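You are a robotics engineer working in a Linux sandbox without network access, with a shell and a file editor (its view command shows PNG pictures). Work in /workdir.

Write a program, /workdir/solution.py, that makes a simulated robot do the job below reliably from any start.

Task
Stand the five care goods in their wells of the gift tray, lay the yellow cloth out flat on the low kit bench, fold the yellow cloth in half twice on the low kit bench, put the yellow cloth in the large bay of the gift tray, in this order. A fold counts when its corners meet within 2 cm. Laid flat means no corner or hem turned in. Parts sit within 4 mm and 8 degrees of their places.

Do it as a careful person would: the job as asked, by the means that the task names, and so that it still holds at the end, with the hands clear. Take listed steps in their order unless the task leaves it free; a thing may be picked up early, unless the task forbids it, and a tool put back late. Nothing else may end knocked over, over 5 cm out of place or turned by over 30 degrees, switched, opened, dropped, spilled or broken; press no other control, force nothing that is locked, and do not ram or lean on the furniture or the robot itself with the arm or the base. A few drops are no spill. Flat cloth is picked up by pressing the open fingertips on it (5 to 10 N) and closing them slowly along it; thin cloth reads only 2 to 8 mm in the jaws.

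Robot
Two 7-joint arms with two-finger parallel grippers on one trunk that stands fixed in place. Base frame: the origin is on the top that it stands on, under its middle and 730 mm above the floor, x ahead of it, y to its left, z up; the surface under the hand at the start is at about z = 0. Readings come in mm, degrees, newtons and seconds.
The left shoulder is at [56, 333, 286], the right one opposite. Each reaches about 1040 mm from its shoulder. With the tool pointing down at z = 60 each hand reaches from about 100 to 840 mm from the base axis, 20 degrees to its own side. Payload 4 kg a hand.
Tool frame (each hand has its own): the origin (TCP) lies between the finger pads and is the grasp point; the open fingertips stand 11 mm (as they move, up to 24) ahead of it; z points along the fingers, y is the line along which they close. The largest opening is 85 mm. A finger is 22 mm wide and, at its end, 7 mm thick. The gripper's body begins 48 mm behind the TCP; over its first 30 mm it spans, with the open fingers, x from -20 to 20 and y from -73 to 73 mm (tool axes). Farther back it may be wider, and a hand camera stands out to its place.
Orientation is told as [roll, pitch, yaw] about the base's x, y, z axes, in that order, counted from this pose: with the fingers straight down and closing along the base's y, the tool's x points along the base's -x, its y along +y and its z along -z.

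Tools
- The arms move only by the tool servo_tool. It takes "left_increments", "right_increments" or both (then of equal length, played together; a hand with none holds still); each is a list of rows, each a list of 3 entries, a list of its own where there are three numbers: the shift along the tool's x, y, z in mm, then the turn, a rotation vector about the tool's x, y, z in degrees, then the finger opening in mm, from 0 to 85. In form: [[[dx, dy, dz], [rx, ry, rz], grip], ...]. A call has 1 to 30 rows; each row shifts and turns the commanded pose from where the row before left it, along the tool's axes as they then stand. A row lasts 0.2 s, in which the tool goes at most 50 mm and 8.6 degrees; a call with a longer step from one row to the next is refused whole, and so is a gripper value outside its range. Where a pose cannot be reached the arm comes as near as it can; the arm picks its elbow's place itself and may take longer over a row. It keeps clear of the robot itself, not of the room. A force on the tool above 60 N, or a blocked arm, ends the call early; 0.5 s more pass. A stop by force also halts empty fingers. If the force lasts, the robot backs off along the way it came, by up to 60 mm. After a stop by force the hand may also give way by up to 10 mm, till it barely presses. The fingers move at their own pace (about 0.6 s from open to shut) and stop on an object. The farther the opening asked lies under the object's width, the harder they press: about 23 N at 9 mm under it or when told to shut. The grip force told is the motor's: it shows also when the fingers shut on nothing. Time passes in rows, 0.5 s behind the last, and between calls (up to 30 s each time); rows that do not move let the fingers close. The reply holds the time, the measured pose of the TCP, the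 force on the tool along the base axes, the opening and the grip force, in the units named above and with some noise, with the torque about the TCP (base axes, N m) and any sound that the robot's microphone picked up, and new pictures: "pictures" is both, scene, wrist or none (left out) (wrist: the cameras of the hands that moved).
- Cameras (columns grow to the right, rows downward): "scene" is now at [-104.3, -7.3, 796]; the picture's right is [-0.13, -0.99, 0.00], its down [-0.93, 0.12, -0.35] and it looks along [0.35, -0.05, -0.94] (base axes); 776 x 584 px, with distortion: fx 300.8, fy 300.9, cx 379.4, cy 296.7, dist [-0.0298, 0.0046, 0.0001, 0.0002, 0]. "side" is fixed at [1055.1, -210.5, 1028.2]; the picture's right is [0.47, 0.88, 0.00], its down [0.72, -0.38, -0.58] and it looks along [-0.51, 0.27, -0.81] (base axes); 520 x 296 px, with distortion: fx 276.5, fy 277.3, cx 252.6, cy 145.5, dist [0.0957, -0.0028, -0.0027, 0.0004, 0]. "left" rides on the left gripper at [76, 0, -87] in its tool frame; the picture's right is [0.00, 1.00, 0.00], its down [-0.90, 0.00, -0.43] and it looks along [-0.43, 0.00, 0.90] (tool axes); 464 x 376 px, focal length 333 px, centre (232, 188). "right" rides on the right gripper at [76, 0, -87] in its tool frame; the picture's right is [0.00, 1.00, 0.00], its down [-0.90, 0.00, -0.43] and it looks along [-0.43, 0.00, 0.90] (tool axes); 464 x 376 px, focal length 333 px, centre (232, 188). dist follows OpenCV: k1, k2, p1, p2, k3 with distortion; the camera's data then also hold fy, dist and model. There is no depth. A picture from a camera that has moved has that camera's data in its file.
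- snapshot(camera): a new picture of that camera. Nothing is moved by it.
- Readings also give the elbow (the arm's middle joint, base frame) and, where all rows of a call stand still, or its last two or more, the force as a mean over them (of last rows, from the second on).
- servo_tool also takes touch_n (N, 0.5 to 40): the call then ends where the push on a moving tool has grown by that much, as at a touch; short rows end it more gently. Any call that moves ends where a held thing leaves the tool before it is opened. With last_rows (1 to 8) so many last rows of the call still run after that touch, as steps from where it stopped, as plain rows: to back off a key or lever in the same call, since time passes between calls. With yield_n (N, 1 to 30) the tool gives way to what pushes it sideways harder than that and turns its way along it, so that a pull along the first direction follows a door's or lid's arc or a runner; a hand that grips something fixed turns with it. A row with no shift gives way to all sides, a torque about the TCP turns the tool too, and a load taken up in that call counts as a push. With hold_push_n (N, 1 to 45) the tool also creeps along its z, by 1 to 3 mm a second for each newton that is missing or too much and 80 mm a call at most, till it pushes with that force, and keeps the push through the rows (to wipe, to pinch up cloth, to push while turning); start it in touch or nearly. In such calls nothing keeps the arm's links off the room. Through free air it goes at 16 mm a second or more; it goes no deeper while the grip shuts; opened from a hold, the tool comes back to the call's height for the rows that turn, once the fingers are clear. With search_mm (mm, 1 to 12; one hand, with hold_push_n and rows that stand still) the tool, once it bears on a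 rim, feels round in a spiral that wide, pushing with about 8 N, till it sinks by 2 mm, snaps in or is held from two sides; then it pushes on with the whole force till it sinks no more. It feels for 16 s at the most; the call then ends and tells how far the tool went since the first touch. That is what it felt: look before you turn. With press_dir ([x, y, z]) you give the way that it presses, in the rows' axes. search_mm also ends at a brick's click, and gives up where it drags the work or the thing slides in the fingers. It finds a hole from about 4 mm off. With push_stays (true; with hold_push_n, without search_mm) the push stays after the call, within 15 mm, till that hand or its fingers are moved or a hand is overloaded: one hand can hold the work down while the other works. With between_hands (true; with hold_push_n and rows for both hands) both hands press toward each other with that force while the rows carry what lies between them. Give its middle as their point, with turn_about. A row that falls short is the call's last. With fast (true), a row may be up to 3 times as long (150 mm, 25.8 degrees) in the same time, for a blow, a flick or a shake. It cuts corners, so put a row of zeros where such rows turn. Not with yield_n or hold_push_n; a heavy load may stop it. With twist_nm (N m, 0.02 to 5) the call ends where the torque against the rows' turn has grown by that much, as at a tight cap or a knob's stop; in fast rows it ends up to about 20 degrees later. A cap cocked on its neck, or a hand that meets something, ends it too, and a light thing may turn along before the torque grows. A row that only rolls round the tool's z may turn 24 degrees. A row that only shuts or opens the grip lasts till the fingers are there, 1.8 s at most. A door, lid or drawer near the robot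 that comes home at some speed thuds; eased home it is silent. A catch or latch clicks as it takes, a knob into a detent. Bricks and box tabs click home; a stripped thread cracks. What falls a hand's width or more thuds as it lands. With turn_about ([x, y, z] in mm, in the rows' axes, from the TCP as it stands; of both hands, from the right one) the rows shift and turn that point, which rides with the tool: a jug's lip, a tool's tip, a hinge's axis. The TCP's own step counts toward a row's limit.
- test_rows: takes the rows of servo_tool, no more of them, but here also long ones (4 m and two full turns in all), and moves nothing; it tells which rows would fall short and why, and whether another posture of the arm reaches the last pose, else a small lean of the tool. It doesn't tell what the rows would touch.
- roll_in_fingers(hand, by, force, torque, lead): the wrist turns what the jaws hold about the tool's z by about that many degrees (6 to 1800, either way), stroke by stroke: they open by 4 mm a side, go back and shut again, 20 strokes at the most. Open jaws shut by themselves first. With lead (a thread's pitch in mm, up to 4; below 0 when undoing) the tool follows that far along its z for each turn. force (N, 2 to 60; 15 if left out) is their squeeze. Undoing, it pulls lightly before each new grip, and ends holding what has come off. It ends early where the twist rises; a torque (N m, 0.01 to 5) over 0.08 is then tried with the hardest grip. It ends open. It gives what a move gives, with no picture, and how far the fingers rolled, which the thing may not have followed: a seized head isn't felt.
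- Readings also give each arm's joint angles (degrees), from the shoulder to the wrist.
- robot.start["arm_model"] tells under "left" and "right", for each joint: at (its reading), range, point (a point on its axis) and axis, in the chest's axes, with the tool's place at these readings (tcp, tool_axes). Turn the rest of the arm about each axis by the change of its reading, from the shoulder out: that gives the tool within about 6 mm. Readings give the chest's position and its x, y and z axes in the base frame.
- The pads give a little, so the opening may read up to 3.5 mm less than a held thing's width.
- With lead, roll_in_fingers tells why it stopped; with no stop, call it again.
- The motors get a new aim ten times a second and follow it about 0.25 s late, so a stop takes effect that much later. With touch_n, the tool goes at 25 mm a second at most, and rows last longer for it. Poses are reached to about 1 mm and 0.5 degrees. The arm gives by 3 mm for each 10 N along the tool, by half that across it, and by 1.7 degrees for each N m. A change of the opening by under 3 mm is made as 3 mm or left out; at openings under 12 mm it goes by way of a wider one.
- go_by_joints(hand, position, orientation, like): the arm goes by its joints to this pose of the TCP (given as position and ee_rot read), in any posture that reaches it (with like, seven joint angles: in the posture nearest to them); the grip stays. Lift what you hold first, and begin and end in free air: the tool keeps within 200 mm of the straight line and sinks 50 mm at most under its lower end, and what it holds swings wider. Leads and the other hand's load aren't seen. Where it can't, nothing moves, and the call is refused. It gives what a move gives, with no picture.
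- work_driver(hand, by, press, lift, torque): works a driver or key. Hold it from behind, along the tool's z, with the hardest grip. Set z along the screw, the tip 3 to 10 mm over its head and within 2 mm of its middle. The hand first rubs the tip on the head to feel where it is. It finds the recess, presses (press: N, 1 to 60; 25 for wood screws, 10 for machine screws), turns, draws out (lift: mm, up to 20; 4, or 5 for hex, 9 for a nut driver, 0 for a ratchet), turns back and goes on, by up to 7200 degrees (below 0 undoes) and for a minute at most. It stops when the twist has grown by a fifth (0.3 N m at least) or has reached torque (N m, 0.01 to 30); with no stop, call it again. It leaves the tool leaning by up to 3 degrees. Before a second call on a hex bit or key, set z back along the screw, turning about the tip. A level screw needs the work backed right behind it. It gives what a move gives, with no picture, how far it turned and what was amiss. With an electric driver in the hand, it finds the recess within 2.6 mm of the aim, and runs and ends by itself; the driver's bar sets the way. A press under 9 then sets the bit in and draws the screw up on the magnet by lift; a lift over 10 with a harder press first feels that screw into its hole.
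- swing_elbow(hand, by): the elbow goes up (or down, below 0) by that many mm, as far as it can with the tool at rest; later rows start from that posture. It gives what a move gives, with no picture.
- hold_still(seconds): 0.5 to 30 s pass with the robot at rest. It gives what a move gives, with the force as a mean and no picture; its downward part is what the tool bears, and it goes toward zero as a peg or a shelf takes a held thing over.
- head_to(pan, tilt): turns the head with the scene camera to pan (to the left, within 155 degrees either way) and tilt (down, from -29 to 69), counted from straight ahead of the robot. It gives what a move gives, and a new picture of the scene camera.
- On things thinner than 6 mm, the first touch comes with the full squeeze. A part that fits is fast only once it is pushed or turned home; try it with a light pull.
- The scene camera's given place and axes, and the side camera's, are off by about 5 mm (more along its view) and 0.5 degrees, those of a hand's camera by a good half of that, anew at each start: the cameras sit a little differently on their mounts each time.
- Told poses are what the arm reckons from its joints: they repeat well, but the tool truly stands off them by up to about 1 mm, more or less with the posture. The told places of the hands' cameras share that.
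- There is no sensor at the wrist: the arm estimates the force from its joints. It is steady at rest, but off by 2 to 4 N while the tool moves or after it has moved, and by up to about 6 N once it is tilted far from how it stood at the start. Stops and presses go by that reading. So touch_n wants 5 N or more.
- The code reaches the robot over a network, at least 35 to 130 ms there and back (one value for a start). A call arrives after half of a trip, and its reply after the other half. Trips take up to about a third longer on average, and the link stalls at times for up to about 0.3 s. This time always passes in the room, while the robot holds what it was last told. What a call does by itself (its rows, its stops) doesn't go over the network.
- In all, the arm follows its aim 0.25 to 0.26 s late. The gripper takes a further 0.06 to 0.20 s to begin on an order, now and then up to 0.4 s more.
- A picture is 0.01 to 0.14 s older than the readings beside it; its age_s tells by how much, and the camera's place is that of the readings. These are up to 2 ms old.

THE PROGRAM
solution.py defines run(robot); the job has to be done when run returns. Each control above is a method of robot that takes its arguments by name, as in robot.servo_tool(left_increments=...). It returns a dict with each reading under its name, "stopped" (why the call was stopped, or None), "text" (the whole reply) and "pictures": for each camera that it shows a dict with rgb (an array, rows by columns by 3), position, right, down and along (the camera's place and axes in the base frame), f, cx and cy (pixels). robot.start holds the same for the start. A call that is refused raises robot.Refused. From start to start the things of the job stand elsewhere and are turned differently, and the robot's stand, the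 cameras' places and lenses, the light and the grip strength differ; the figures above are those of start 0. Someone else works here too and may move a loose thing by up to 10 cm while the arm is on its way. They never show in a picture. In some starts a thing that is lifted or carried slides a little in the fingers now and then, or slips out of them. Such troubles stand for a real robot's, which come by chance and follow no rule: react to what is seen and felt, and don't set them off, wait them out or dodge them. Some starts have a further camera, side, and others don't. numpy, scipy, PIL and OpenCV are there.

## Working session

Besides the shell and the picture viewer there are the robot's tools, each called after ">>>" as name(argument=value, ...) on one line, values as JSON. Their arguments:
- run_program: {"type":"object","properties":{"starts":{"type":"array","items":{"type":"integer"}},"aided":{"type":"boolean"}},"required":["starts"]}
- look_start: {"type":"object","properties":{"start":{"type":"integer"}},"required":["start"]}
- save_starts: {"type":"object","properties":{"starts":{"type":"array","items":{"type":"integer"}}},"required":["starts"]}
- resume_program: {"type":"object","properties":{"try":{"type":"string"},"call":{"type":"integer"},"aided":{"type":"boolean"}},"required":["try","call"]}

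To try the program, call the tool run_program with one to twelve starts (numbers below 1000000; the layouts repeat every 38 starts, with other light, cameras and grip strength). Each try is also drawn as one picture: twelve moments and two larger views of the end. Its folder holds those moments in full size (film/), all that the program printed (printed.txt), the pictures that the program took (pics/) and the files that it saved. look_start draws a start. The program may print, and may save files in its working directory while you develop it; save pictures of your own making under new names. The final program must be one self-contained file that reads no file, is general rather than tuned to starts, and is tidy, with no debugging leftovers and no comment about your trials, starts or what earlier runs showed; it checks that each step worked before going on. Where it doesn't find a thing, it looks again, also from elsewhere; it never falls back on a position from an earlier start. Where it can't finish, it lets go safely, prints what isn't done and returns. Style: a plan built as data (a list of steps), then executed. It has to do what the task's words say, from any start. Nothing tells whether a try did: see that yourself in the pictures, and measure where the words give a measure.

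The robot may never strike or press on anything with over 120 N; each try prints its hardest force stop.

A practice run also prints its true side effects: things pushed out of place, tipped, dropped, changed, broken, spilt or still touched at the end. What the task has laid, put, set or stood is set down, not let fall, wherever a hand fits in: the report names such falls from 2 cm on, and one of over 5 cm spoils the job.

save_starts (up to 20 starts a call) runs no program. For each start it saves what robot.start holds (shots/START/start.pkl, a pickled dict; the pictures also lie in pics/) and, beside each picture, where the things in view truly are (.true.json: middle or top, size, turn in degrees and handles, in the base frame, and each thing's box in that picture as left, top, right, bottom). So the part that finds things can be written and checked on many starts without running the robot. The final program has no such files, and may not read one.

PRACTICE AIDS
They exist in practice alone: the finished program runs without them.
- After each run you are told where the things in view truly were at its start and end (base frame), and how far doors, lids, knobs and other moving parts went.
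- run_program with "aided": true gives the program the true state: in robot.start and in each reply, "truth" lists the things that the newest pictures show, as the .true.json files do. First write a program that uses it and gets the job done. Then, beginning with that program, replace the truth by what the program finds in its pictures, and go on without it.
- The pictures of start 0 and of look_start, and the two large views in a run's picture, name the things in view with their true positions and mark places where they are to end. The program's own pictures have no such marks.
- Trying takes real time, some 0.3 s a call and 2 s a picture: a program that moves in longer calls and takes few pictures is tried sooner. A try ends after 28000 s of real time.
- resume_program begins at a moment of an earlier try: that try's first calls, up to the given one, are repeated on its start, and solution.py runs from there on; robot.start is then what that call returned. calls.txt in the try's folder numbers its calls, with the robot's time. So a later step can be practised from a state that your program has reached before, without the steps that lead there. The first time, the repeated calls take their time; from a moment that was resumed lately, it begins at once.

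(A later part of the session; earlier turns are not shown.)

>>> run_program(starts=[114,117,118,120,125,130,133,135,137,140,142,147], aided=true)

```text
start 114: the program ran to its end; ended at 1148 s after 404 calls; force stops 0; side effects: none; picture: runs/041_start114/film.png
truly, at the start (base frame, mm): tin of table wax middle [458.0, 497.0, 22.0], turned 179.0 degrees; small oil bottle middle [564.0, 493.0, 17.0], turned -140.0 degrees; turned wax dauber middle [375.0, 619.0, 36.0], turned 57.0 degrees; blue filler stick middle [345.0, 651.0, 33.0], turned -49.0 degrees; red rubbing block middle [421.0, 690.0, 24.0], turned -90.0 degrees; yellow cloth middle [648.0, 372.0, 18.0], its own corners [[719.0, 419.0, 1.0], [616.0, 445.0, 1.0], [555.0, 298.0, 1.0], [738.0, 358.0, 5.0]], 29% lying open; low kit bench top [304.0, 92.0, 0.0], turned -135.0 degrees; large bay of the gift tray top [297.0, 396.0, 6.0], turned -135.0 degrees; gift tray middle [322.0, 371.0, 13.0], turned -135.0 degrees; care goods board middle [426.0, 592.0, 10.0], turned -136.0 degrees
truly, at the end (base frame, mm): tin of table wax middle [442.0, 344.0, 19.0], turned -110.0 degrees; small oil bottle middle [408.0, 312.0, 48.0], turned -169.0 degrees; turned wax dauber middle [379.0, 284.0, 33.0], turned 27.0 degrees; blue filler stick middle [359.0, 264.0, 30.0], turned -115.0 degrees; red rubbing block middle [338.0, 244.0, 21.0], turned -136.0 degrees; yellow cloth middle [301.0, 397.0, 9.0], its own corners [[301.0, 296.0, 11.0], [287.0, 301.0, 9.0], [297.0, 296.0, 9.0], [298.0, 300.0, 7.0]], 26% lying open; low kit bench top [304.0, 92.0, 0.0], turned -135.0 degrees; large bay of the gift tray top [299.0, 395.0, 6.0], turned -135.0 degrees; care goods board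 middle [426.0, 592.0, 10.0], turned -136.0 degrees; gift tray middle [323.0, 370.0, 13.0], turned -135.0 degrees; rough oak board middle [42.0, -651.0, 61.0], turned 45.0 degrees
The job is done.
G321 L407 A13 B18! L900 A10 B18 P15 C1143

start 117: the program ran to its end; ended at 620 s after 209 calls; force stops 0; side effects: none; picture: runs/041_start117/film.png
truly, at the start (base frame, mm): tin of table wax middle [402.0, 505.0, 22.0], turned 16.0 degrees; small oil bottle middle [583.0, 576.0, 42.0], turned -30.0 degrees; turned wax dauber middle [328.0, 576.0, 36.0], turned -167.0 degrees; blue filler stick middle [521.0, 589.0, 33.0], turned -27.0 degrees; red rubbing block middle [477.0, 638.0, 24.0], turned -1.0 degrees; yellow cloth middle [650.0, 428.0, 19.0], its own corners [[725.0, 500.0, 1.0], [608.0, 488.0, 1.0], [572.0, 379.0, 13.0], [763.0, 394.0, 3.0]], 29% lying open; low kit bench top [304.0, 92.0, 0.0], turned -135.0 degrees; large bay of the gift tray top [297.0, 396.0, 6.0], turned -135.0 degrees; care goods board middle [435.0, 583.0, 10.0], turned -135.0 degrees; gift tray middle [322.0, 371.0, 13.0], turned -135.0 degrees
truly, at the end (base frame, mm): tin of table wax middle [442.0, 347.0, 19.0], turned 26.0 degrees; small oil bottle middle [407.0, 312.0, 48.0], turned -35.0 degrees; turned wax dauber middle [379.0, 284.0, 33.0], turned -76.0 degrees; blue filler stick middle [359.0, 263.0, 30.0], turned 119.0 degrees; red rubbing block middle [338.0, 244.0, 21.0], turned 45.0 degrees; yellow cloth middle [301.0, 395.0, 9.0], its own corners [[313.0, 297.0, 7.0], [303.0, 301.0, 7.0], [296.0, 295.0, 11.0], [301.0, 300.0, 11.0]], 27% lying open; low kit bench top [304.0, 92.0, 0.0], turned -135.0 degrees; large bay of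 the gift tray top [298.0, 395.0, 6.0], turned -135.0 degrees; care goods board middle [435.0, 583.0, 10.0], turned -135.0 degrees; gift tray middle [323.0, 371.0, 13.0], turned -135.0 degrees; rough oak board middle [42.0, -651.0, 61.0], turned 45.0 degrees
The job is done.
G264 L397 A7 B21 P18 C615

start 118: the program ran to its end; ended at 2018 s after 751 calls; force stops 0; side effects: none; picture: runs/041_start118/film.png
truly, at the start (base frame, mm): tin of table wax middle [521.0, 518.0, 22.0], turned -85.0 degrees; small oil bottle middle [634.0, 542.0, 17.0], turned 55.0 degrees; turned wax dauber middle [427.0, 557.0, 36.0], turned 104.0 degrees; blue filler stick middle [534.0, 602.0, 33.0], turned -49.0 degrees; red rubbing block middle [369.0, 680.0, 15.0], turned 131.0 degrees; yellow cloth middle [648.0, 393.0, 16.0], its own corners [[703.0, 460.0, 4.0], [588.0, 440.0, 1.0], [579.0, 315.0, 14.0], [731.0, 379.0, 2.0]], 28% lying open; low kit bench top [304.0, 92.0, 0.0], turned -135.0 degrees; large bay of the gift tray top [297.0, 396.0, 6.0], turned -135.0 degrees; gift tray middle [322.0, 371.0, 13.0], turned -135.0 degrees; care goods board middle [471.0, 591.0, 10.0], turned -125.0 degrees
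truly, at the end (base frame, mm): tin of table wax middle [442.0, 345.0, 19.0], turned -34.0 degrees; small oil bottle middle [407.0, 311.0, 48.0], turned -53.0 degrees; turned wax dauber middle [380.0, 282.0, 33.0], turned -56.0 degrees; blue filler stick middle [360.0, 262.0, 30.0], turned -114.0 degrees; red rubbing block middle [340.0, 242.0, 21.0], turned -135.0 degrees; yellow cloth middle [421.0, -31.0, 2.0], its own corners [[484.0, -228.0, 1.0], [597.0, 26.0, 1.0], [355.0, 167.0, 3.0], [233.0, -92.0, 17.0]], 97% lying open; low kit bench top [304.0, 92.0, 0.0], turned -135.0 degrees; large bay of the gift tray top [298.0, 394.0, 6.0], turned -135.0 degrees; care goods board middle [471.0, 591.0, 10.0], turned -125.0 degrees; gift tray middle [323.0, 369.0, 13.0], turned -135.0 degrees; rough oak board middle [42.0, -651.0, 61.0], turned 45.0 degrees
Not done: lay the cloth out flat; fold the cloth once; fold the cloth a second time; put the cloth in the large bay; see that the goods still stand in their wells.
G317 L476 A10 B288! L1387! L2009!

start 120: the program ran to its end; ended at 2156 s after 739 calls; force stops 0; side effects: none; picture: runs/041_start120/film.png
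truly, at the start (base frame, mm): tin of table wax middle [399.0, 472.0, 22.0], turned -136.0 degrees; small oil bottle middle [473.0, 539.0, 51.0], turned -136.0 degrees; turned wax dauber middle [436.0, 624.0, 36.0], turned -24.0 degrees; blue filler stick middle [337.0, 490.0, 33.0], turned -134.0 degrees; red rubbing block middle [335.0, 650.0, 22.0], turned 24.0 degrees; yellow cloth middle [636.0, 311.0, 16.0], its own corners [[719.0, 371.0, 5.0], [583.0, 370.0, 1.0], [580.0, 312.0, 31.0], [718.0, 260.0, 5.0]], 22% lying open; low kit bench top [269.0, 57.0, 0.0], turned -135.0 degrees; large bay of the gift tray top [262.0, 361.0, 6.0], turned -135.0 degrees; care goods board middle [390.0, 551.0, 10.0], turned -136.0 degrees; gift tray middle [286.0, 336.0, 13.0], turned -135.0 degrees
truly, at the end (base frame, mm): tin of table wax middle [399.0, 472.0, 22.0], turned -136.0 degrees; small oil bottle middle [372.0, 278.0, 48.0], turned 21.0 degrees; turned wax dauber middle [344.0, 250.0, 33.0], turned 123.0 degrees; blue filler stick middle [323.0, 230.0, 30.0], turned 36.0 degrees; red rubbing block middle [303.0, 210.0, 21.0], turned 45.0 degrees; yellow cloth middle [266.0, 363.0, 10.0], its own corners [[259.0, 262.0, 7.0], [256.0, 263.0, 8.0], [270.0, 265.0, 9.0], [251.0, 276.0, 9.0]], 26% lying open; low kit bench top [269.0, 57.0, 0.0], turned -135.0 degrees; large bay of the gift tray top [262.0, 361.0, 6.0], turned -135.0 degrees; care goods board middle [390.0, 551.0, 10.0], turned -136.0 degrees; gift tray middle [287.0, 336.0, 13.0], turned -135.0 degrees; rough oak board middle [7.0, -686.0, 61.0], turned 45.0 degrees
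Not done: stand the goods in their wells; see that the goods still stand in their wells.
G516! L790 A23 B300! L1157 A8 B25! L1698 A7 B19 P22 C2151!

start 125: the program ran to its end; ended at 651 s after 217 calls; force stops 0; side effects: none; picture: runs/041_start125/film.png
truly, at the start (base frame, mm): tin of table wax middle [544.0, 602.0, 21.0], turned -76.0 degrees; small oil bottle middle [286.0, 589.0, 42.0], turned 44.0 degrees; turned wax dauber middle [494.0, 670.0, 27.0], turned 132.0 degrees; blue filler stick middle [433.0, 541.0, 33.0], turned 154.0 degrees; red rubbing block middle [438.0, 695.0, 24.0], turned 125.0 degrees; yellow cloth middle [626.0, 427.0, 18.0], its own corners [[659.0, 501.0, 1.0], [552.0, 463.0, 1.0], [587.0, 336.0, 2.0], [724.0, 420.0, 3.0]], 28% lying open; low kit bench top [304.0, 92.0, 0.0], turned -135.0 degrees; large bay of the gift tray top [297.0, 396.0, 6.0], turned -135.0 degrees; gift tray middle [322.0, 371.0, 13.0], turned -135.0 degrees; care goods board middle [435.0, 583.0, 10.0], turned -135.0 degrees
truly, at the end (base frame, mm): tin of table wax middle [441.0, 347.0, 19.0], turned 86.0 degrees; small oil bottle middle [406.0, 313.0, 48.0], turned 80.0 degrees; turned wax dauber middle [379.0, 285.0, 33.0], turned 24.0 degrees; blue filler stick middle [359.0, 263.0, 30.0], turned -56.0 degrees; red rubbing block middle [339.0, 245.0, 21.0], turned 45.0 degrees; yellow cloth middle [301.0, 400.0, 9.0], its own corners [[294.0, 300.0, 7.0], [293.0, 308.0, 12.0], [301.0, 304.0, 7.0], [300.0, 300.0, 7.0]], 26% lying open; low kit bench top [304.0, 92.0, 0.0], turned -135.0 degrees; large bay of the gift tray top [297.0, 395.0, 6.0], turned -135.0 degrees; care goods board middle [435.0, 583.0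, 10.0], turned -135.0 degrees; gift tray middle [322.0, 371.0, 13.0], turned -135.0 degrees; rough oak board middle [42.0, -651.0, 61.0], turned 45.0 degrees
The job is done.
G258 L417 A4 B11 P12 C641

start 130: the program ran to its end; ended at 756 s after 258 calls; force stops 0; side effects: none; picture: runs/041_start130/film.png
truly, at the start (base frame, mm): tin of table wax middle [493.0, 487.0, 20.0], turned 97.0 degrees; small oil bottle middle [370.0, 486.0, 38.0], turned -67.0 degrees; turned wax dauber middle [399.0, 634.0, 36.0], turned 71.0 degrees; blue filler stick middle [492.0, 634.0, 33.0], turned 172.0 degrees; red rubbing block middle [313.0, 651.0, 13.0], turned 125.0 degrees; yellow cloth middle [676.0, 390.0, 20.0], its own corners [[757.0, 440.0, 1.0], [645.0, 414.0, 1.0], [575.0, 341.0, 1.0], [765.0, 333.0, 4.0]], 28% lying open; low kit bench top [304.0, 92.0, 0.0], turned -135.0 degrees; large bay of the gift tray top [297.0, 396.0, 6.0], turned -135.0 degrees; care goods board middle [435.0, 583.0, 10.0], turned -135.0 degrees
truly, at the end (base frame, mm): tin of table wax middle [441.0, 347.0, 19.0], turned 8.0 degrees; small oil bottle middle [406.0, 312.0, 48.0], turned -92.0 degrees; turned wax dauber middle [380.0, 285.0, 33.0], turned 90.0 degrees; blue filler stick middle [358.0, 264.0, 30.0], turned -70.0 degrees; red rubbing block middle [340.0, 244.0, 21.0], turned 45.0 degrees; yellow cloth middle [298.0, 397.0, 10.0], its own corners [[289.0, 298.0, 7.0], [298.0, 303.0, 9.0], [274.0, 321.0, 7.0], [290.0, 300.0, 7.0]], 26% lying open; low kit bench top [304.0, 92.0, 0.0], turned -135.0 degrees; large bay of the gift tray top [298.0, 395.0, 6.0], turned -135.0 degrees; care goods board middle [435.0, 583.0, 10.0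], turned -135.0 degrees; gift tray middle [322.0, 370.0, 13.0], turned -135.0 degrees; rough oak board middle [42.0, -651.0, 61.0], turned 45.0 degrees
The job is done.
G306 L441 A5 B17 P30 C751

start 133: the program ran to its end; ended at 916 s after 304 calls; force stops 0; side effects: none; picture: runs/041_start133/film.png
truly, at the start (base frame, mm): tin of table wax middle [435.0, 489.0, 22.0], turned -121.0 degrees; small oil bottle middle [530.0, 549.0, 51.0], turned -157.0 degrees; turned wax dauber middle [455.0, 612.0, 36.0], turned 141.0 degrees; blue filler stick middle [547.0, 607.0, 24.0], turned 144.0 degrees; red rubbing block middle [388.0, 688.0, 23.0], turned -118.0 degrees; yellow cloth middle [615.0, 465.0, 16.0], its own corners [[682.0, 535.0, 1.0], [569.0, 503.0, 1.0], [531.0, 407.0, 10.0], [742.0, 441.0, 3.0]], 33% lying open; low kit bench top [304.0, 92.0, 0.0], turned -135.0 degrees; large bay of the gift tray top [297.0, 396.0, 6.0], turned -135.0 degrees; care goods board middle [435.0, 583.0, 10.0], turned -135.0 degrees
truly, at the end (base frame, mm): tin of table wax middle [441.0, 346.0, 19.0], turned -50.0 degrees; small oil bottle middle [407.0, 311.0, 48.0], turned 108.0 degrees; turned wax dauber middle [379.0, 284.0, 33.0], turned 129.0 degrees; blue filler stick middle [359.0, 264.0, 30.0], turned 102.0 degrees; red rubbing block middle [340.0, 243.0, 21.0], turned -135.0 degrees; yellow cloth middle [299.0, 396.0, 10.0], its own corners [[299.0, 297.0, 12.0], [317.0, 332.0, 12.0], [294.0, 297.0, 7.0], [292.0, 296.0, 7.0]], 26% lying open; low kit bench top [304.0, 92.0, 0.0], turned -135.0 degrees; large bay of the gift tray top [298.0, 394.0, 6.0], turned -135.0 degrees; care goods board middle [435.0, 583.0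, 10.0], turned -135.0 degrees; gift tray middle [323.0, 369.0, 13.0], turned -135.0 degrees; rough oak board middle [42.0, -651.0, 61.0], turned 45.0 degrees
The job is done.
G253 L388 A6 B31! L682 A11 B33 P44 C911

start 135: the program ran to its end; ended at 1380 s after 492 calls; force stops 0; side effects: none; picture: runs/041_start135/film.png
truly, at the start (base frame, mm): tin of table wax middle [507.0, 641.0, 22.0], turned 86.0 degrees; small oil bottle middle [571.0, 512.0, 17.0], turned 45.0 degrees; turned wax dauber middle [375.0, 633.0, 36.0], turned -3.0 degrees; blue filler stick middle [317.0, 565.0, 24.0], turned 107.0 degrees; red rubbing block middle [432.0, 687.0, 24.0], turned -125.0 degrees; yellow cloth middle [663.0, 376.0, 17.0], its own corners [[725.0, 435.0, 1.0], [621.0, 420.0, 1.0], [577.0, 309.0, 16.0], [774.0, 363.0, 6.0]], 32% lying open; low kit bench top [304.0, 92.0, 0.0], turned -135.0 degrees; large bay of the gift tray top [297.0, 396.0, 6.0], turned -135.0 degrees; care goods board middle [435.0, 608.0, 10.0], turned -137.0 degrees
truly, at the end (base frame, mm): tin of table wax middle [441.0, 347.0, 19.0], turned 89.0 degrees; small oil bottle middle [406.0, 312.0, 48.0], turned -2.0 degrees; turned wax dauber middle [378.0, 285.0, 33.0], turned 68.0 degrees; blue filler stick middle [358.0, 265.0, 30.0], turned 117.0 degrees; red rubbing block middle [338.0, 245.0, 21.0], turned -135.0 degrees; yellow cloth middle [300.0, 397.0, 9.0], its own corners [[292.0, 298.0, 9.0], [297.0, 299.0, 9.0], [302.0, 300.0, 7.0], [298.0, 297.0, 9.0]], 26% lying open; low kit bench top [304.0, 92.0, 0.0], turned -135.0 degrees; large bay of the gift tray top [297.0, 396.0, 6.0], turned -135.0 degrees; care goods board middle [435.0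, 608.0, 10.0], turned -137.0 degrees; gift tray middle [322.0, 371.0, 13.0], turned -135.0 degrees; rough oak board middle [42.0, -651.0, 61.0], turned 45.0 degrees
The job is done.
G380 L517 A12 B15 P17! L1153 A4 B16 P10 C1374

start 137: the program ran to its end; ended at 1107 s after 395 calls; force stops 0; side effects: none; picture: runs/041_start137/film.png
truly, at the start (base frame, mm): tin of table wax middle [472.0, 463.0, 21.0], turned -52.0 degrees; small oil bottle middle [562.0, 551.0, 51.0], turned 70.0 degrees; turned wax dauber middle [294.0, 598.0, 27.0], turned 95.0 degrees; blue filler stick middle [406.0, 538.0, 33.0], turned -26.0 degrees; red rubbing block middle [440.0, 659.0, 24.0], turned 146.0 degrees; yellow cloth middle [673.0, 385.0, 18.0], its own corners [[739.0, 424.0, 1.0], [639.0, 424.0, 1.0], [571.0, 330.0, 1.0], [753.0, 322.0, 4.0]], 30% lying open; low kit bench top [304.0, 92.0, 0.0], turned -135.0 degrees; large bay of the gift tray top [297.0, 396.0, 6.0], turned -135.0 degrees; care goods board middle [458.0, 591.0, 10.0], turned -139.0 degrees; gift tray middle [322.0, 371.0, 13.0], turned -135.0 degrees
truly, at the end (base frame, mm): tin of table wax middle [441.0, 347.0, 19.0], turned -139.0 degrees; small oil bottle middle [406.0, 313.0, 48.0], turned -121.0 degrees; turned wax dauber middle [378.0, 285.0, 33.0], turned -83.0 degrees; blue filler stick middle [358.0, 264.0, 30.0], turned 94.0 degrees; red rubbing block middle [339.0, 245.0, 21.0], turned -135.0 degrees; yellow cloth middle [301.0, 397.0, 9.0], its own corners [[297.0, 297.0, 11.0], [293.0, 299.0, 9.0], [301.0, 299.0, 7.0], [299.0, 301.0, 11.0]], 26% lying open; low kit bench top [304.0, 92.0, 0.0], turned -135.0 degrees; large bay of the gift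 tray top [297.0, 396.0, 6.0], turned -135.0 degrees; care goods board middle [458.0, 591.0, 10.0], turned -139.0 degrees; gift tray middle [322.0, 371.0, 13.0], turned -135.0 degrees; rough oak board middle [42.0, -651.0, 61.0], turned 45.0 degrees
The job is done.
G311 L453 A7 B79! L899 A1 B15 P8 C1102

start 140: the program ran to its end; ended at 666 s after 224 calls; force stops 0; side effects: none; picture: runs/041_start140/film.png
truly, at the start (base frame, mm): tin of table wax middle [463.0, 513.0, 22.0], turned -135.0 degrees; small oil bottle middle [399.0, 556.0, 51.0], turned 22.0 degrees; turned wax dauber middle [477.0, 673.0, 36.0], turned 29.0 degrees; blue filler stick middle [296.0, 577.0, 24.0], turned 54.0 degrees; red rubbing block middle [537.0, 544.0, 24.0], turned -120.0 degrees; yellow cloth middle [642.0, 397.0, 17.0], its own corners [[722.0, 429.0, 4.0], [611.0, 434.0, 1.0], [541.0, 346.0, 1.0], [732.0, 347.0, 2.0]], 31% lying open; low kit bench top [304.0, 92.0, 0.0], turned -135.0 degrees; large bay of the gift tray top [297.0, 396.0, 6.0], turned -135.0 degrees; care goods board middle [451.0, 592.0, 10.0], turned -135.0 degrees; gift tray middle [322.0, 371.0, 13.0], turned -135.0 degrees
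truly, at the end (base frame, mm): tin of table wax middle [441.0, 347.0, 19.0], turned -103.0 degrees; small oil bottle middle [407.0, 313.0, 48.0], turned 19.0 degrees; turned wax dauber middle [380.0, 285.0, 33.0], turned -157.0 degrees; blue filler stick middle [359.0, 264.0, 30.0], turned 49.0 degrees; red rubbing block middle [339.0, 245.0, 21.0], turned 45.0 degrees; yellow cloth middle [299.0, 396.0, 11.0], its own corners [[295.0, 294.0, 7.0], [299.0, 300.0, 8.0], [282.0, 319.0, 7.0], [302.0, 304.0, 7.0]], 25% lying open; low kit bench top [304.0, 92.0, 0.0], turned -135.0 degrees; large bay of the gift tray top [297.0, 395.0, 6.0], turned -135.0 degrees; care goods board middle [451.0, 592.0, 10.0], turned -135.0 degrees; gift tray middle [322.0, 371.0, 13.0], turned -135.0 degrees; rough oak board middle [42.0, -651.0, 61.0], turned 45.0 degrees
The job is done.
G259 L446 A4 B14 P28 C661

start 142: the program ran to its end; ended at 724 s after 249 calls; force stops 0; side effects: none; picture: runs/041_start142/film.png
truly, at the start (base frame, mm): tin of table wax middle [414.0, 491.0, 22.0], turned -126.0 degrees; small oil bottle middle [568.0, 660.0, 17.0], turned -47.0 degrees; turned wax dauber middle [335.0, 617.0, 36.0], turned 37.0 degrees; blue filler stick middle [468.0, 576.0, 33.0], turned 7.0 degrees; red rubbing block middle [453.0, 670.0, 24.0], turned 170.0 degrees; yellow cloth middle [587.0, 429.0, 16.0], its own corners [[659.0, 483.0, 2.0], [541.0, 481.0, 1.0], [499.0, 391.0, 1.0], [708.0, 408.0, 4.0]], 32% lying open; low kit bench top [304.0, 92.0, 0.0], turned -135.0 degrees; large bay of the gift tray top [297.0, 396.0, 6.0], turned -135.0 degrees; gift tray middle [322.0, 371.0, 13.0], turned -135.0 degrees; care goods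 board middle [435.0, 583.0, 10.0], turned -135.0 degrees
truly, at the end (base frame, mm): tin of table wax middle [440.0, 347.0, 19.0], turned -91.0 degrees; small oil bottle middle [406.0, 312.0, 48.0], turned 57.0 degrees; turned wax dauber middle [378.0, 285.0, 33.0], turned -78.0 degrees; blue filler stick middle [358.0, 264.0, 30.0], turned 148.0 degrees; red rubbing block middle [338.0, 245.0, 21.0], turned -135.0 degrees; yellow cloth middle [301.0, 396.0, 9.0], its own corners [[310.0, 297.0, 7.0], [301.0, 300.0, 9.0], [300.0, 295.0, 11.0], [300.0, 297.0, 12.0]], 27% lying open; low kit bench top [304.0, 92.0, 0.0], turned -135.0 degrees; large bay of the gift tray top [297.0, 396.0, 6.0], turned -135.0 degrees; care goods board middle [435.0, 583.0, 10.0], turned -135.0 degrees; gift tray middle [322.0, 371.0, 13.0], turned -135.0 degrees; rough oak board middle [42.0, -651.0, 61.0], turned 45.0 degrees
The job is done.
G380 L508 A6 B9 P11 C719

start 147: the program ran to its end; ended at 703 s after 239 calls; force stops 0; side effects: none; picture: runs/041_start147/film.png
truly, at the start (base frame, mm): tin of table wax middle [443.0, 465.0, 22.0], turned 4.0 degrees; small oil bottle middle [494.0, 552.0, 51.0], turned 147.0 degrees; turned wax dauber middle [465.0, 610.0, 36.0], turned -124.0 degrees; blue filler stick middle [352.0, 525.0, 24.0], turned 72.0 degrees; red rubbing block middle [353.0, 629.0, 24.0], turned 144.0 degrees; yellow cloth middle [654.0, 421.0, 18.0], its own corners [[702.0, 498.0, 1.0], [583.0, 478.0, 1.0], [654.0, 258.0, 12.0], [752.0, 401.0, 3.0]], 32% lying open; low kit bench top [304.0, 92.0, 0.0], turned -135.0 degrees; large bay of the gift tray top [297.0, 396.0, 6.0], turned -135.0 degrees; care goods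 board middle [435.0, 583.0, 10.0], turned -135.0 degrees; gift tray middle [322.0, 371.0, 13.0], turned -135.0 degrees
truly, at the end (base frame, mm): tin of table wax middle [444.0, 345.0, 19.0], turned 37.0 degrees; small oil bottle middle [410.0, 311.0, 48.0], turned 155.0 degrees; turned wax dauber middle [382.0, 285.0, 33.0], turned 177.0 degrees; blue filler stick middle [361.0, 264.0, 30.0], turned 78.0 degrees; red rubbing block middle [341.0, 245.0, 21.0], turned -135.0 degrees; yellow cloth middle [302.0, 396.0, 10.0], its own corners [[303.0, 295.0, 7.0], [303.0, 300.0, 9.0], [283.0, 318.0, 7.0], [301.0, 298.0, 7.0]], 26% lying open; low kit bench top [304.0, 92.0, 0.0], turned -135.0 degrees; large bay of the gift tray top [301.0, 396.0, 6.0], turned -135.0 degrees; care goods board middle [435.0, 583.0, 10.0], turned -135.0 degrees; gift tray middle [325.0, 371.0, 13.0], turned -135.0 degrees; rough oak board middle [42.0, -651.0, 61.0], turned 45.0 degrees
The job is done.
G268 L404 A7 B11 P30 C698
```

```bash
cd /workdir/dev; export OMP_NUM_THREADS=1; cat t55.py t62.py t63.py; for s in 114 117 118 120 125 130 133 135 137 140 142 147; do echo "== $s"; grep -E "^  under|^STEP (fold|pack|lay)|^  plan \[|MISSED" ../runs/041_start$s/log.txt | grep -A6 "under" | cut -c1-110 | tr '\n' ';' | cut -c1-900; echo; done
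```

```text
import sys,glob,re,ast,numpy as np
for run in sys.argv[1:]:
    print('==',run)
    for d in sorted(glob.glob(f'../runs/{run}_start*'),key=lambda d:int(d.split('start')[1])):
        out=[];C=None
        for l in open(d+'/log.txt'):
            m=re.search(r'\((\[\[.*\]\]), [\d.]+\)',l)
            if l.startswith('SHEET') and m: C=np.array(ast.literal_eval(m.group(1)))
            if 'MISSED' in l: out.append('x')
            m=re.match(r'STEP (\w+) (True|False) ([\d.]+)',l)
            if m and C is not None:
                D=np.sort(np.linalg.norm(C[:,None]-C,axis=-1),axis=1); n=m.group(1); bad='' if m.group(2)=='True' else '!'
                if n=='lay_flat': out.append(f"L{float(m.group(3)):.0f}(z{C[1,2]},{C[3,2]}){bad}")
                elif n=='fold_once': out.append(f"A{D[:,1].max():.0f}{bad}")
                else: out.append(f"{'B' if n=='fold_again' else 'P'}{D[:,3].max():.0f}{bad}")
        print(d.split('start')[1],*out)
import sys,glob,re,ast,numpy as np
def un(v): return v/np.linalg.norm(v)
for run in sys.argv[1:]:
    for d in sorted(glob.glob(f'../runs/{run}_start*'),key=lambda d:int(d.split('start')[1])):
        C=None;retry=0;up='';flat=None;half=None;o=None
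        for l in open(d+'/log.txt'):
            m=re.search(r'\[(.*?)\] \((\[\[.*\]\]), [\d.]+\)',l)
            if l.startswith('SHEET') and m: C=np.array(ast.literal_eval(m.group(2)));mid=np.array(ast.literal_eval(m.group(1)))
            if l.startswith('  up'): up=re.findall(r' w([\d.]+)',l)
            if l.startswith('  plan ['): pl=l.split()[-2:]
            if l.startswith(' misfit'): mf=l.split(']')[0][9:]
            if 'retry' in l: retry+=1
            if l.startswith('STEP lay_flat True'): flat=C; retry=0
            if re.match(r'STEP fold_once \w+ [\d.]+',l): half=C
            m=re.match(r'STEP (fold_again|pack) (True|False) ([\d.]+)',l)
            if m and C is not None:
                D=np.linalg.norm(C[:,None]-C,axis=-1).max()
                if D>60: continue
                a=np.radians(float(pl[0])+float(pl[1])); f=np.array([np.cos(a),np.sin(a)]); s=np.array([-f[1],f[0]]); s*=np.sign(s@(mid-C[:,:2].mean(0)))
                if m.group(1)=='fold_again':
                    # layers: partner in fold 1
                    p={i:int(np.argsort(np.linalg.norm(half[:,:2]-half[i,:2],axis=1)+1e3*(np.arange(4)==i))[0]) for i in range(4)}
                    top=[i for i in range(4) if half[i,2]>half[p[i],2] or (half[i,2]==half[p[i],2] and i>p[i])]
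                    b=min(top,key=lambda i:C[i,2]); t=[i for i in top if i!=b][0]; o=[b,p[b],p[t],t]
                if o is None: continue
                E=C[o].astype(float); x=E[:,:2]@f; y=E[:,:2]@s; x-=x[1:3].mean(); y-=y[1:3].mean()
                print(run,d.split('start')[1].rjust(3),'B' if m.group(1)!='pack' else '     P',int(D+.5),'r'*retry,o,'x',x.round().astype(int),'y',y.round().astype(int),'z',C[o,2]-C[:,2].min(),'flatz',flat[o,2],up,mf)
import sys,glob,re,ast,numpy as np
rows=[]
for run in sys.argv[1:]:
    for d in sorted(glob.glob(f'../runs/{run}_start*'),key=lambda d:int(d.split('start')[1])):
        L=open(d+'/log.txt').read().split('\n'); C=None; n=0; armed=False
        for i,l in enumerate(L):
            m=re.search(r'\[(.*?)\] \((\[\[.*\]\]), [\d.]+\)',l)
            if l.startswith('SHEET') and m: C=np.array(ast.literal_eval(m.group(2)),float)+.5*np.sign(np.array(ast.literal_eval(m.group(2))));mid=np.array(ast.literal_eval(m.group(1)))
            if l.startswith('STEP fold_once True'): armed=True; n=0 if len(l)>22 else n+1
            if armed and l.startswith(' HOLD'): P=np.array(ast.literal_eval(l[8:]))
            if armed and l.startswith('  plan ['): hands=l
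            if armed and l.startswith('  graze'): gz=l[8:]
            if armed and (l.startswith('  up') or l.startswith('  MISSED')):
                armed=False; w=re.findall(r' w([\d.]+) g(\d+)',l); line=(P[1]-P[0])/np.linalg.norm(P[1]-P[0]); u=np.array([line[1],-line[0]])
                x=(C[:,:2]-P[0])@u; y=(C[:,:2]-P[0])@line; pos=np.flatnonzero(x>0); neg=np.flatnonzero(x<0)
                if len(pos)!=2: continue
                tp,bp=pos[np.argsort(-C[pos,2])]; tn,bn=neg[np.argsort(-C[neg,2])]
                rows.append((float(w[0][0]),f"{run} {d.split('start')[1]:>3} try{n} {'MISS' if 'MISS' in l else 'ok  '} w{w[0][0]:>4} g{max(int(w[0][1]),int(w[1][1]))} inset top {-(y[tp]+y[tn])/2:5.1f} bot {-(y[bp]+y[bn])/2:5.1f} | mid top {(x[tp]+x[tn])/2:5.1f} bot {(x[bp]+x[bn])/2:5.1f} | len {x[tp]-x[tn]:.0f} {x[bp]-x[bn]:.0f} {gz}"))
for r in sorted(rows): print(r[1])
== 114
  under [-0.2, 9.2, 2.7, 3.6] 1.0;  plan ['left', 'right'] 0 165 -90.0;STEP fold_once True 466.4 152;  plan ['right', 'left'] 75 90 -90;STEP fold_again False 531.2 178;  plan ['left'] -138 -105 0.0;  MISSED t568/1010 |l [345, -104, 65] [0, 0, 42] F[0, -2, 1] w0.0 g24 ;--;  under [0.1, 5.4, 16.5, 5.0] 1.0;  plan ['left', 'right'] 103 165 -90.0;STEP fold_once True 954.8 333;  plan ['right', 'left'] 75 90 -90;STEP fold_again True 1013.1 359;  plan ['left'] 0 45 0.0;STEP pack True 1095.5 385;

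== 117
  under [0.0, 4.0, 1.1, 6.3] 1.0;  plan ['left', 'right'] 195 165 -90.0;STEP fold_once True 450.7 151;  plan ['right', 'left'] 75 90 -90;STEP fold_again True 514.4 177;  plan ['left'] 1 45 0.0;STEP pack True 606.7 204;

== 118
  under [10.1, 10.2, -0.5, 2.9] 1.0;  plan ['left', 'right'] 58 165 -90.0;STEP fold_once True 538.9 182;  plan ['right', 'left'] 75 90 -90;  MISSED t572/1084 |r [384, -90, 32] [0, -3, 74] F[0, 0, -1] w11.3 g20 |l [415, 28, 43] [0, -3, -106] F[-3, 1,;STEP fold_again retry;STEP fold_once True;

== 120
  under [-97.7, -1.2, 4.1, 2.8] 1.0;  plan ['left', 'right'] 148 165 -90.0;STEP fold_once True 834.6 275;  plan ['right', 'left'] 77 90 -90;  MISSED t886/1791 |r [383, -99, 31] [0, -3, 77] F[1, 0, 0] w2.0 g41 |l [408, 16, 43] [0, -3, -103] F[0, -1, 0;STEP fold_again retry;STEP fold_once True;--;  under [-8.7, -27.2, -8.7, 4.4] 1.0;  plan ['left', 'right'] 196 165 -90.0;STEP fold_once True 1200.4 415;  plan ['right', 'left'] 76 90 -90;STEP fold_again False 1277.0 441;  plan ['left'] -147 -105 0.0;  plan ['right', 'left'] 69 45 -90.0;--;  under [6.2, -10.8, 6.8, 8.7] 1.0;  plan ['left', 'right'] 196 165 -90.0;STEP fold_once True 1757.3 612;  plan ['right', 'left'] 75 90 -90;STEP fold_again True 1829.6 638;  plan ['left'] 2 45 0.0;STEP pack True 1930.1 665;

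== 125
  under [2.4, 1.0, 1.7, 4.0] 1.0;  plan ['right', 'left'] 59 15 90.0;STEP fold_once True 469.1 158;  plan ['right', 'left'] 106 90 -90;STEP fold_again True 539.8 184;  plan ['left'] -1 45 0.0;STEP pack True 632.4 211;

== 130
  under [7.2, 0.2, 5.2, 6.4] -1.0;  plan ['left', 'right'] 121 165 -90.0;STEP fold_once True 499.8 166;  plan ['right', 'left'] 76 90 -90;  MISSED t548/1057 |r [387, -91, 33] [0, -3, 76] F[1, 0, 3] w2.0 g27 |l [414, 27, 43] [0, -3, -105] F[0, 0, -1;STEP fold_again retry;STEP fold_once True;

== 133
  under [-2.1, 3.7, 0.9, 2.8] 1.0;  plan ['left', 'right'] 15 165 -90.0;STEP fold_once True 437.5 146;  plan ['right', 'left'] 76 90 -90;STEP fold_again False 511.3 172;  plan ['left'] -143 -105 0.0;  plan ['right', 'left'] 62 45 -90.0;--;  under [7.5, 3.3, -2.3, 2.0] -1.0;  plan ['left', 'right'] 149 165 -90.0;STEP fold_once True 741.0 249;  plan ['right', 'left'] 76 90 -90;STEP fold_again True 813.7 275;  plan ['left'] 0 45 0.0;STEP pack True 902.9 301;

== 135
  under [-1.2, 3.6, 1.2, 2.7] 1.0;  plan ['left', 'right'] 11 165 -90.0;STEP fold_once True 566.8 196;  plan ['right', 'left'] 77 90 -90;STEP fold_again True 647.2 222;  plan ['left'] 3 45 0.0;  MISSED t669/1257 |l [464, -51, 72] [-12, 0, -87] F[0, -2, 2] w1.5 g43 ;--;  under [-1.9, -0.9, 3.1, 2.2] 1.0;  plan ['left', 'right'] 107 165 -90.0;STEP fold_once True 1213.1 433;  plan ['right', 'left'] 76 90 -90;STEP fold_again True 1276.4 459;  plan ['left'] -1 45 0.0;STEP pack True 1365.7 486;

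== 137
  under [3.9, -0.5, 4.3, 3.2] 1.0;  plan ['left', 'right'] 101 165 -90.0;STEP fold_once True 496.5 165;  plan ['right', 'left'] 77 90 -90;STEP fold_again False 568.5 191;  plan ['left'] -137 -105 0.0;  MISSED t604/1197 |l [346, -102, 66] [0, 0, 43] F[2, 1, 1] w0.0 g22 ;--;  under [2.2, 0.6, 15.4, -2.1] 1.0;  plan ['left', 'right'] 165 165 -90.0;STEP fold_once True 941.2 337;  plan ['right', 'left'] 76 90 -90;STEP fold_again True 1005.5 363;  plan ['left'] 0 45 0.0;STEP pack True 1093.6 390;

== 140
  under [3.6, -1.3, 9.3, 0.2] 1.0;  plan ['left', 'right'] 102 165 -90.0;STEP fold_once True 490.8 167;  plan ['right', 'left'] 75 90 -90;STEP fold_again True 558.9 193;  plan ['left'] -2 45 0.0;STEP pack True 652.9 220;

== 142
  under [-0.3, 5.5, -0.4, 6.5] 1.0;  plan ['left', 'right'] 194 165 -90.0;STEP fold_once True 563.6 194;  plan ['right', 'left'] 76 90 -90;STEP fold_again True 627.8 220;  plan ['left'] 0 45 0.0;STEP pack True 710.4 246;

== 147
  under [4.0, 0.3, 6.0, 2.0] 1.0;  plan ['left', 'right'] 103 165 -90.0;STEP fold_once True 449.6 148;  plan ['right', 'left'] 76 90 -90;  MISSED t494/950 |r [385, -90, 32] [0, -3, 75] F[-1, -2, 0] w2.3 g45 |l [414, 28, 43] [0, -3, -105] F[-1, 0, ;STEP fold_again retry;STEP fold_once True;
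```

```bash
cd /workdir/dev; export OMP_NUM_THREADS=1; python3 t55.py 041; python3 t62.py 041 | cut -c1-220; python3 t63.py 041
```

```text
== 041
114 L408(z1,5) A13 B18! x L901(z1,2) A10 B18 P15 P15
117 L397(z2,2) A7 B21 P18 P18
118 L476(z1,6) A10 x x x B298! L1387(z1,2)! x L2009(z4,10)!
120 L791(z1,3) A23 x x x B303! L1158(z1,4) A8 B25! L1699(z8,1) A7 B19 P22 P22!
125 L418(z1,1) A4 B11 P12 P12
130 L441(z1,1) A5 x B17 P30 P30
133 L389(z1,1) A6 B31! L683(z1,1) A11 B33 P44 P44
135 L517(z1,1) A12 B15 x x x P17! x L1153(z1,1) A4 B16 P10 P10
137 L453(z1,1) A7 B79! x L900(z13,1) A1 B15 P8 P8
140 L446(z1,3) A4 B14 P28 P28
142 L508(z1,2) A6 B9 P11 P11
147 L404(z1,1) A7 x B11 P30 P30
041 114 B 18  [3, 2, 0, 1] x [ 0  4 -4 12] y [ 8  4 -4 -6] z [0 0 0 3] flatz [5 1 1 1] ['2.9', '1.5'] 13.6, 12.3, 8.8
041 114 B 18  [3, 2, 1, 0] x [14  2 -2  4] y [-6 -2  2 -7] z [0 3 3 5] flatz [ 2 17  1  2] ['2.9', '2.5'] 4.9, 8.2, 8.0
041 114      P 15  [3, 2, 1, 0] x [ 6  2 -2  5] y [-3 -5  5 -8] z [0 2 2 4] flatz [ 2 17  1  2] ['2.9'] 5.0, 5.4, 3.8
041 117 B 21  [0, 1, 2, 3] x [11  9 -9 -7] y [-7  1 -1  0] z [0 0 0 4] flatz [1 2 1 2] ['2.1', '2.4'] 3.1, 5.3, 4.8
041 117      P 18  [0, 1, 2, 3] x [ 9  5 -5  2] y [-10   0   0   0] z [0 0 4 4] flatz [1 2 1 2] ['4.5'] 6.3, 8.0, 7.2
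041 120 B 25  [3, 0, 1, 2] x [24  0  0 13] y [ -6   1  -1 -11] z [0 0 0 1] flatz [4 1 1 1] ['2.9', '3.2'] 18.4, 11.1, 8.6
041 120 B 19  [0, 3, 1, 2] x [ -8  10 -10  -6] y [-1  1 -1 -3] z [0 0 2 5] flatz [1 1 8 1] ['3.2', '2.3'] 2.2, 4.4, 2.3
041 120      P 22  [0, 3, 1, 2] x [-1  3 -3  8] y [ -9   6  -6 -15] z [0 2 1 2] flatz [1 1 8 1] ['2.3'] 5.6, 9.0, 5.6
041 125 B 11  [2, 3, 0, 1] x [ 8  2 -2  2] y [ 2  2 -2  1] z [0 0 1 4] flatz [1 1 2 1] ['2.7', '3.5'] 1.8, 2.8, 1.4
041 125      P 12  [2, 3, 0, 1] x [ 6  2 -2  3] y [ 0 -2  2  8] z [0 0 0 5] flatz [1 1 2 1] ['2.4'] 3.0, 4.6, 3.0
041 130 B 17 r [2, 3, 0, 1] x [14  0  0 10] y [-6  4 -4 -4] z [0 0 0 3] flatz [1 1 6 1] ['2.9', '2.4'] 5.3, 5.5, 3.7
041 130      P 30 r [2, 3, 0, 1] x [ 5  1 -1  9] y [27  0  0 -3] z [0 0 0 2] flatz [1 1 6 1] ['3.5'] 5.6, 5.2, 4.3
041 133 B 31  [3, 2, 0, 1] x [-8  6 -6 18] y [  4   4  -4 -12] z [0 0 0 2] flatz [1 1 1 1] ['2.8', '2.1'] 15.4, 9.0, 5.4
041 133 B 33  [1, 2, 3, 0] x [30  0  0  6] y [10  2 -2 -6] z [ 0  0  0 10] flatz [1 1 1 6] ['2.8', '2.4'] 4.0, 7.5, 5.5
041 133      P 44  [1, 2, 3, 0] x [42  1 -1  5] y [ 8  0  0 -4] z [5 0 0 5] flatz [1 1 1 6] ['2.4'] 4.9, 4.9, 2.5
041 135 B 15  [2, 3, 0, 1] x [14  2 -2 10] y [-6  4 -4 -4] z [0 0 0 3] flatz [1 1 3 1] ['2.5', '1.5'] 8.7, 12.4, 8.1
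041 135      P 17  [2, 3, 0, 1] x [ 7  3 -3  7] y [-15   2  -2 -13] z [0 0 0 4] flatz [1 1 3 1] ['2.5', '1.5'] 7.1, 11.6, 8.3
041 135 B 16  [3, 2, 0, 1] x [-6  7 -7 -3] y [ 6 -4  4  0] z [0 0 0 3] flatz [1 1 1 1] ['2.8', '2.0'] 2.0, 4.1, 1.8
041 135      P 10  [3, 2, 0, 1] x [-1  4 -4  0] y [-2 -3  3  0] z [2 0 2 2] flatz [1 1 1 1] ['2.5'] 3.9, 4.2, 1.9
041 137 B 15  [2, 1, 0, 3] x [12  0  0  4] y [-5  4 -4 -5] z [0 0 1 2] flatz [ 1 13  1  1] ['2.9', '2.6'] 4.7, 2.3, 1.5
041 137      P 8  [2, 1, 0, 3] x [ 5 -1  1  5] y [-4  2 -2 -1] z [0 2 4 4] flatz [ 1 13  1  1] ['2.9'] 3.2, 2.8, 1.6
041 140 B 14  [3, 2, 0, 1] x [-7  4 -4 -5] y [8 0 0 2] z [0 0 0 4] flatz [3 1 1 1] ['2.4', '3.2'] 3.2, 7.3, 4.6
041 140      P 28  [3, 2, 0, 1] x [ 8  4 -4  3] y [-11  13 -13 -12] z [0 0 0 1] flatz [3 1 1 1] ['3.6'] 6.0, 7.1, 4.8
041 142 B 9  [0, 1, 2, 3] x [ 5  3 -3  0] y [-2  2 -2 -4] z [0 2 4 6] flatz [1 1 1 2] ['3.2', '2.4'] 2.2, 3.7, 2.7
041 142      P 11  [0, 1, 2, 3] x [ 6  2 -2 -1] y [-7  1 -1  0] z [0 2 4 5] flatz [1 1 1 2] ['2.4'] 7.0, 3.1, 2.6
041 147 B 11 r [2, 3, 0, 1] x [ 9  2 -2  4] y [-1  2 -2  0] z [0 0 0 4] flatz [1 1 3 1] ['2.7', '3.5'] 2.0, 2.7, 1.8
041 147      P 30 r [2, 3, 0, 1] x [1 0 0 3] y [29  2 -2  2] z [0 0 0 2] flatz [1 1 3 1] ['2.3'] 4.3, 4.2, 3.2
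041 120 try0 MISS w 2.0 g41 inset top   5.9 bot  14.0 | mid top  -5.9 bot  -5.6 | len 299 289 23.0 [2.0, 0.2, 0.2] 27.6
041 120 try1 MISS w 2.0 g41 inset top   4.2 bot  15.2 | mid top  -5.8 bot  -4.7 | len 303 288 23.2 [1.7, 0.2, 0.3] 27.9
041 120 try2 MISS w 2.0 g40 inset top  -1.2 bot  10.5 | mid top  -7.3 bot  -4.7 | len 302 289 23.2 [1.9, -0.5, -0.1] 26.4
041 130 try0 MISS w 2.0 g27 inset top  16.4 bot  15.4 | mid top   0.6 bot  -1.7 | len 291 295 24.0 [1.9, -0.1, -0.2] 27.5
041 117 try0 ok   w 2.1 g36 inset top  18.9 bot  14.9 | mid top   0.9 bot  -1.7 | len 293 289 23.9 [2.2, 0.7, -0.7] 28.5
041 147 try0 MISS w 2.3 g45 inset top  16.6 bot  14.5 | mid top  -0.6 bot  -4.7 | len 292 296 23.8 [1.9, -0.4, -0.3] 29.2
041 140 try0 ok   w 2.4 g43 inset top  14.5 bot  11.8 | mid top  -1.9 bot  -1.6 | len 297 299 23.6 [2.0, 0.0, 0.3] 26.5
041 135 try0 ok   w 2.5 g43 inset top  15.9 bot  14.2 | mid top   2.2 bot  -5.9 | len 290 297 23.3 [2.0, 0.2, 0.4] 26.8
041 125 try0 ok   w 2.7 g37 inset top  16.6 bot  17.7 | mid top  -0.0 bot   0.2 | len 291 291 23.8 [1.8, -0.3, -0.2] 29.2
041 147 try1 ok   w 2.7 g44 inset top  16.5 bot  17.7 | mid top  -0.3 bot  -1.1 | len 290 295 24.2 [1.6, -1.2, -0.1] 26.5
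041 133 try0 ok   w 2.8 g34 inset top  17.1 bot  17.3 | mid top   5.8 bot   0.7 | len 290 292 23.8 [2.0, 0.6, -0.6] 27.3
041 133 try0 ok   w 2.8 g35 inset top  17.6 bot  15.4 | mid top   1.9 bot   2.4 | len 289 295 23.8 [1.9, 1.0, -0.5] 27.3
041 135 try0 ok   w 2.8 g43 inset top  19.6 bot  17.1 | mid top  -0.1 bot  -0.3 | len 291 293 23.4 [1.9, -1.0, 0.3] 27.2
041 114 try0 ok   w 2.9 g33 inset top  16.6 bot  14.4 | mid top   5.5 bot  -5.5 | len 291 293 23.9 [2.1, -0.9, 0.0] 27.6
041 114 try0 ok   w 2.9 g33 inset top  17.9 bot  10.6 | mid top  -0.7 bot  -2.8 | len 293 294 23.6 [2.2, -0.2, 0.0] 27.2
041 120 try0 ok   w 2.9 g15 inset top  19.1 bot  18.1 | mid top  -6.7 bot  -0.2 | len 295 295 23.6 [2.1, 0.1, 0.2] 28.3
041 130 try1 ok   w 2.9 g27 inset top  19.0 bot  15.8 | mid top   0.6 bot  -0.8 | len 283 297 24.3 [1.6, 0.2, 0.2] 27.9
041 137 try0 ok   w 2.9 g29 inset top  16.5 bot  17.3 | mid top  -2.1 bot  -1.4 | len 295 294 23.8 [2.1, 0.8, 0.6] 27.5
041 137 try0 ok   w 2.9 g29 inset top  17.6 bot  14.0 | mid top  -3.2 bot  -3.0 | len 292 297 24.0 [1.8, 0.3, 0.3] 26.9
041 120 try0 ok   w 3.2 g41 inset top  15.5 bot  17.1 | mid top   0.1 bot  -3.6 | len 295 289 23.4 [1.6, -0.5, 0.8] 27.9
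041 142 try0 ok   w 3.2 g31 inset top  17.8 bot  15.3 | mid top   0.9 bot  -1.3 | len 295 290 24.0 [2.0, -0.9, 0.4] 28.4
041 118 try2 MISS w10.3 g19 inset top  15.6 bot  16.1 | mid top  -1.4 bot   3.8 | len 298 284 24.0 [1.7, 0.0, 0.1] 27.6
041 118 try0 MISS w11.3 g21 inset top  17.9 bot  14.3 | mid top   2.6 bot  -3.5 | len 290 294 23.7 [1.8, 0.0, 0.2] 28.1
041 118 try1 MISS w11.3 g21 inset top  19.6 bot  15.5 | mid top   6.1 bot  -2.6 | len 284 296 24.0 [1.7, -0.2, -0.4] 29.2
```

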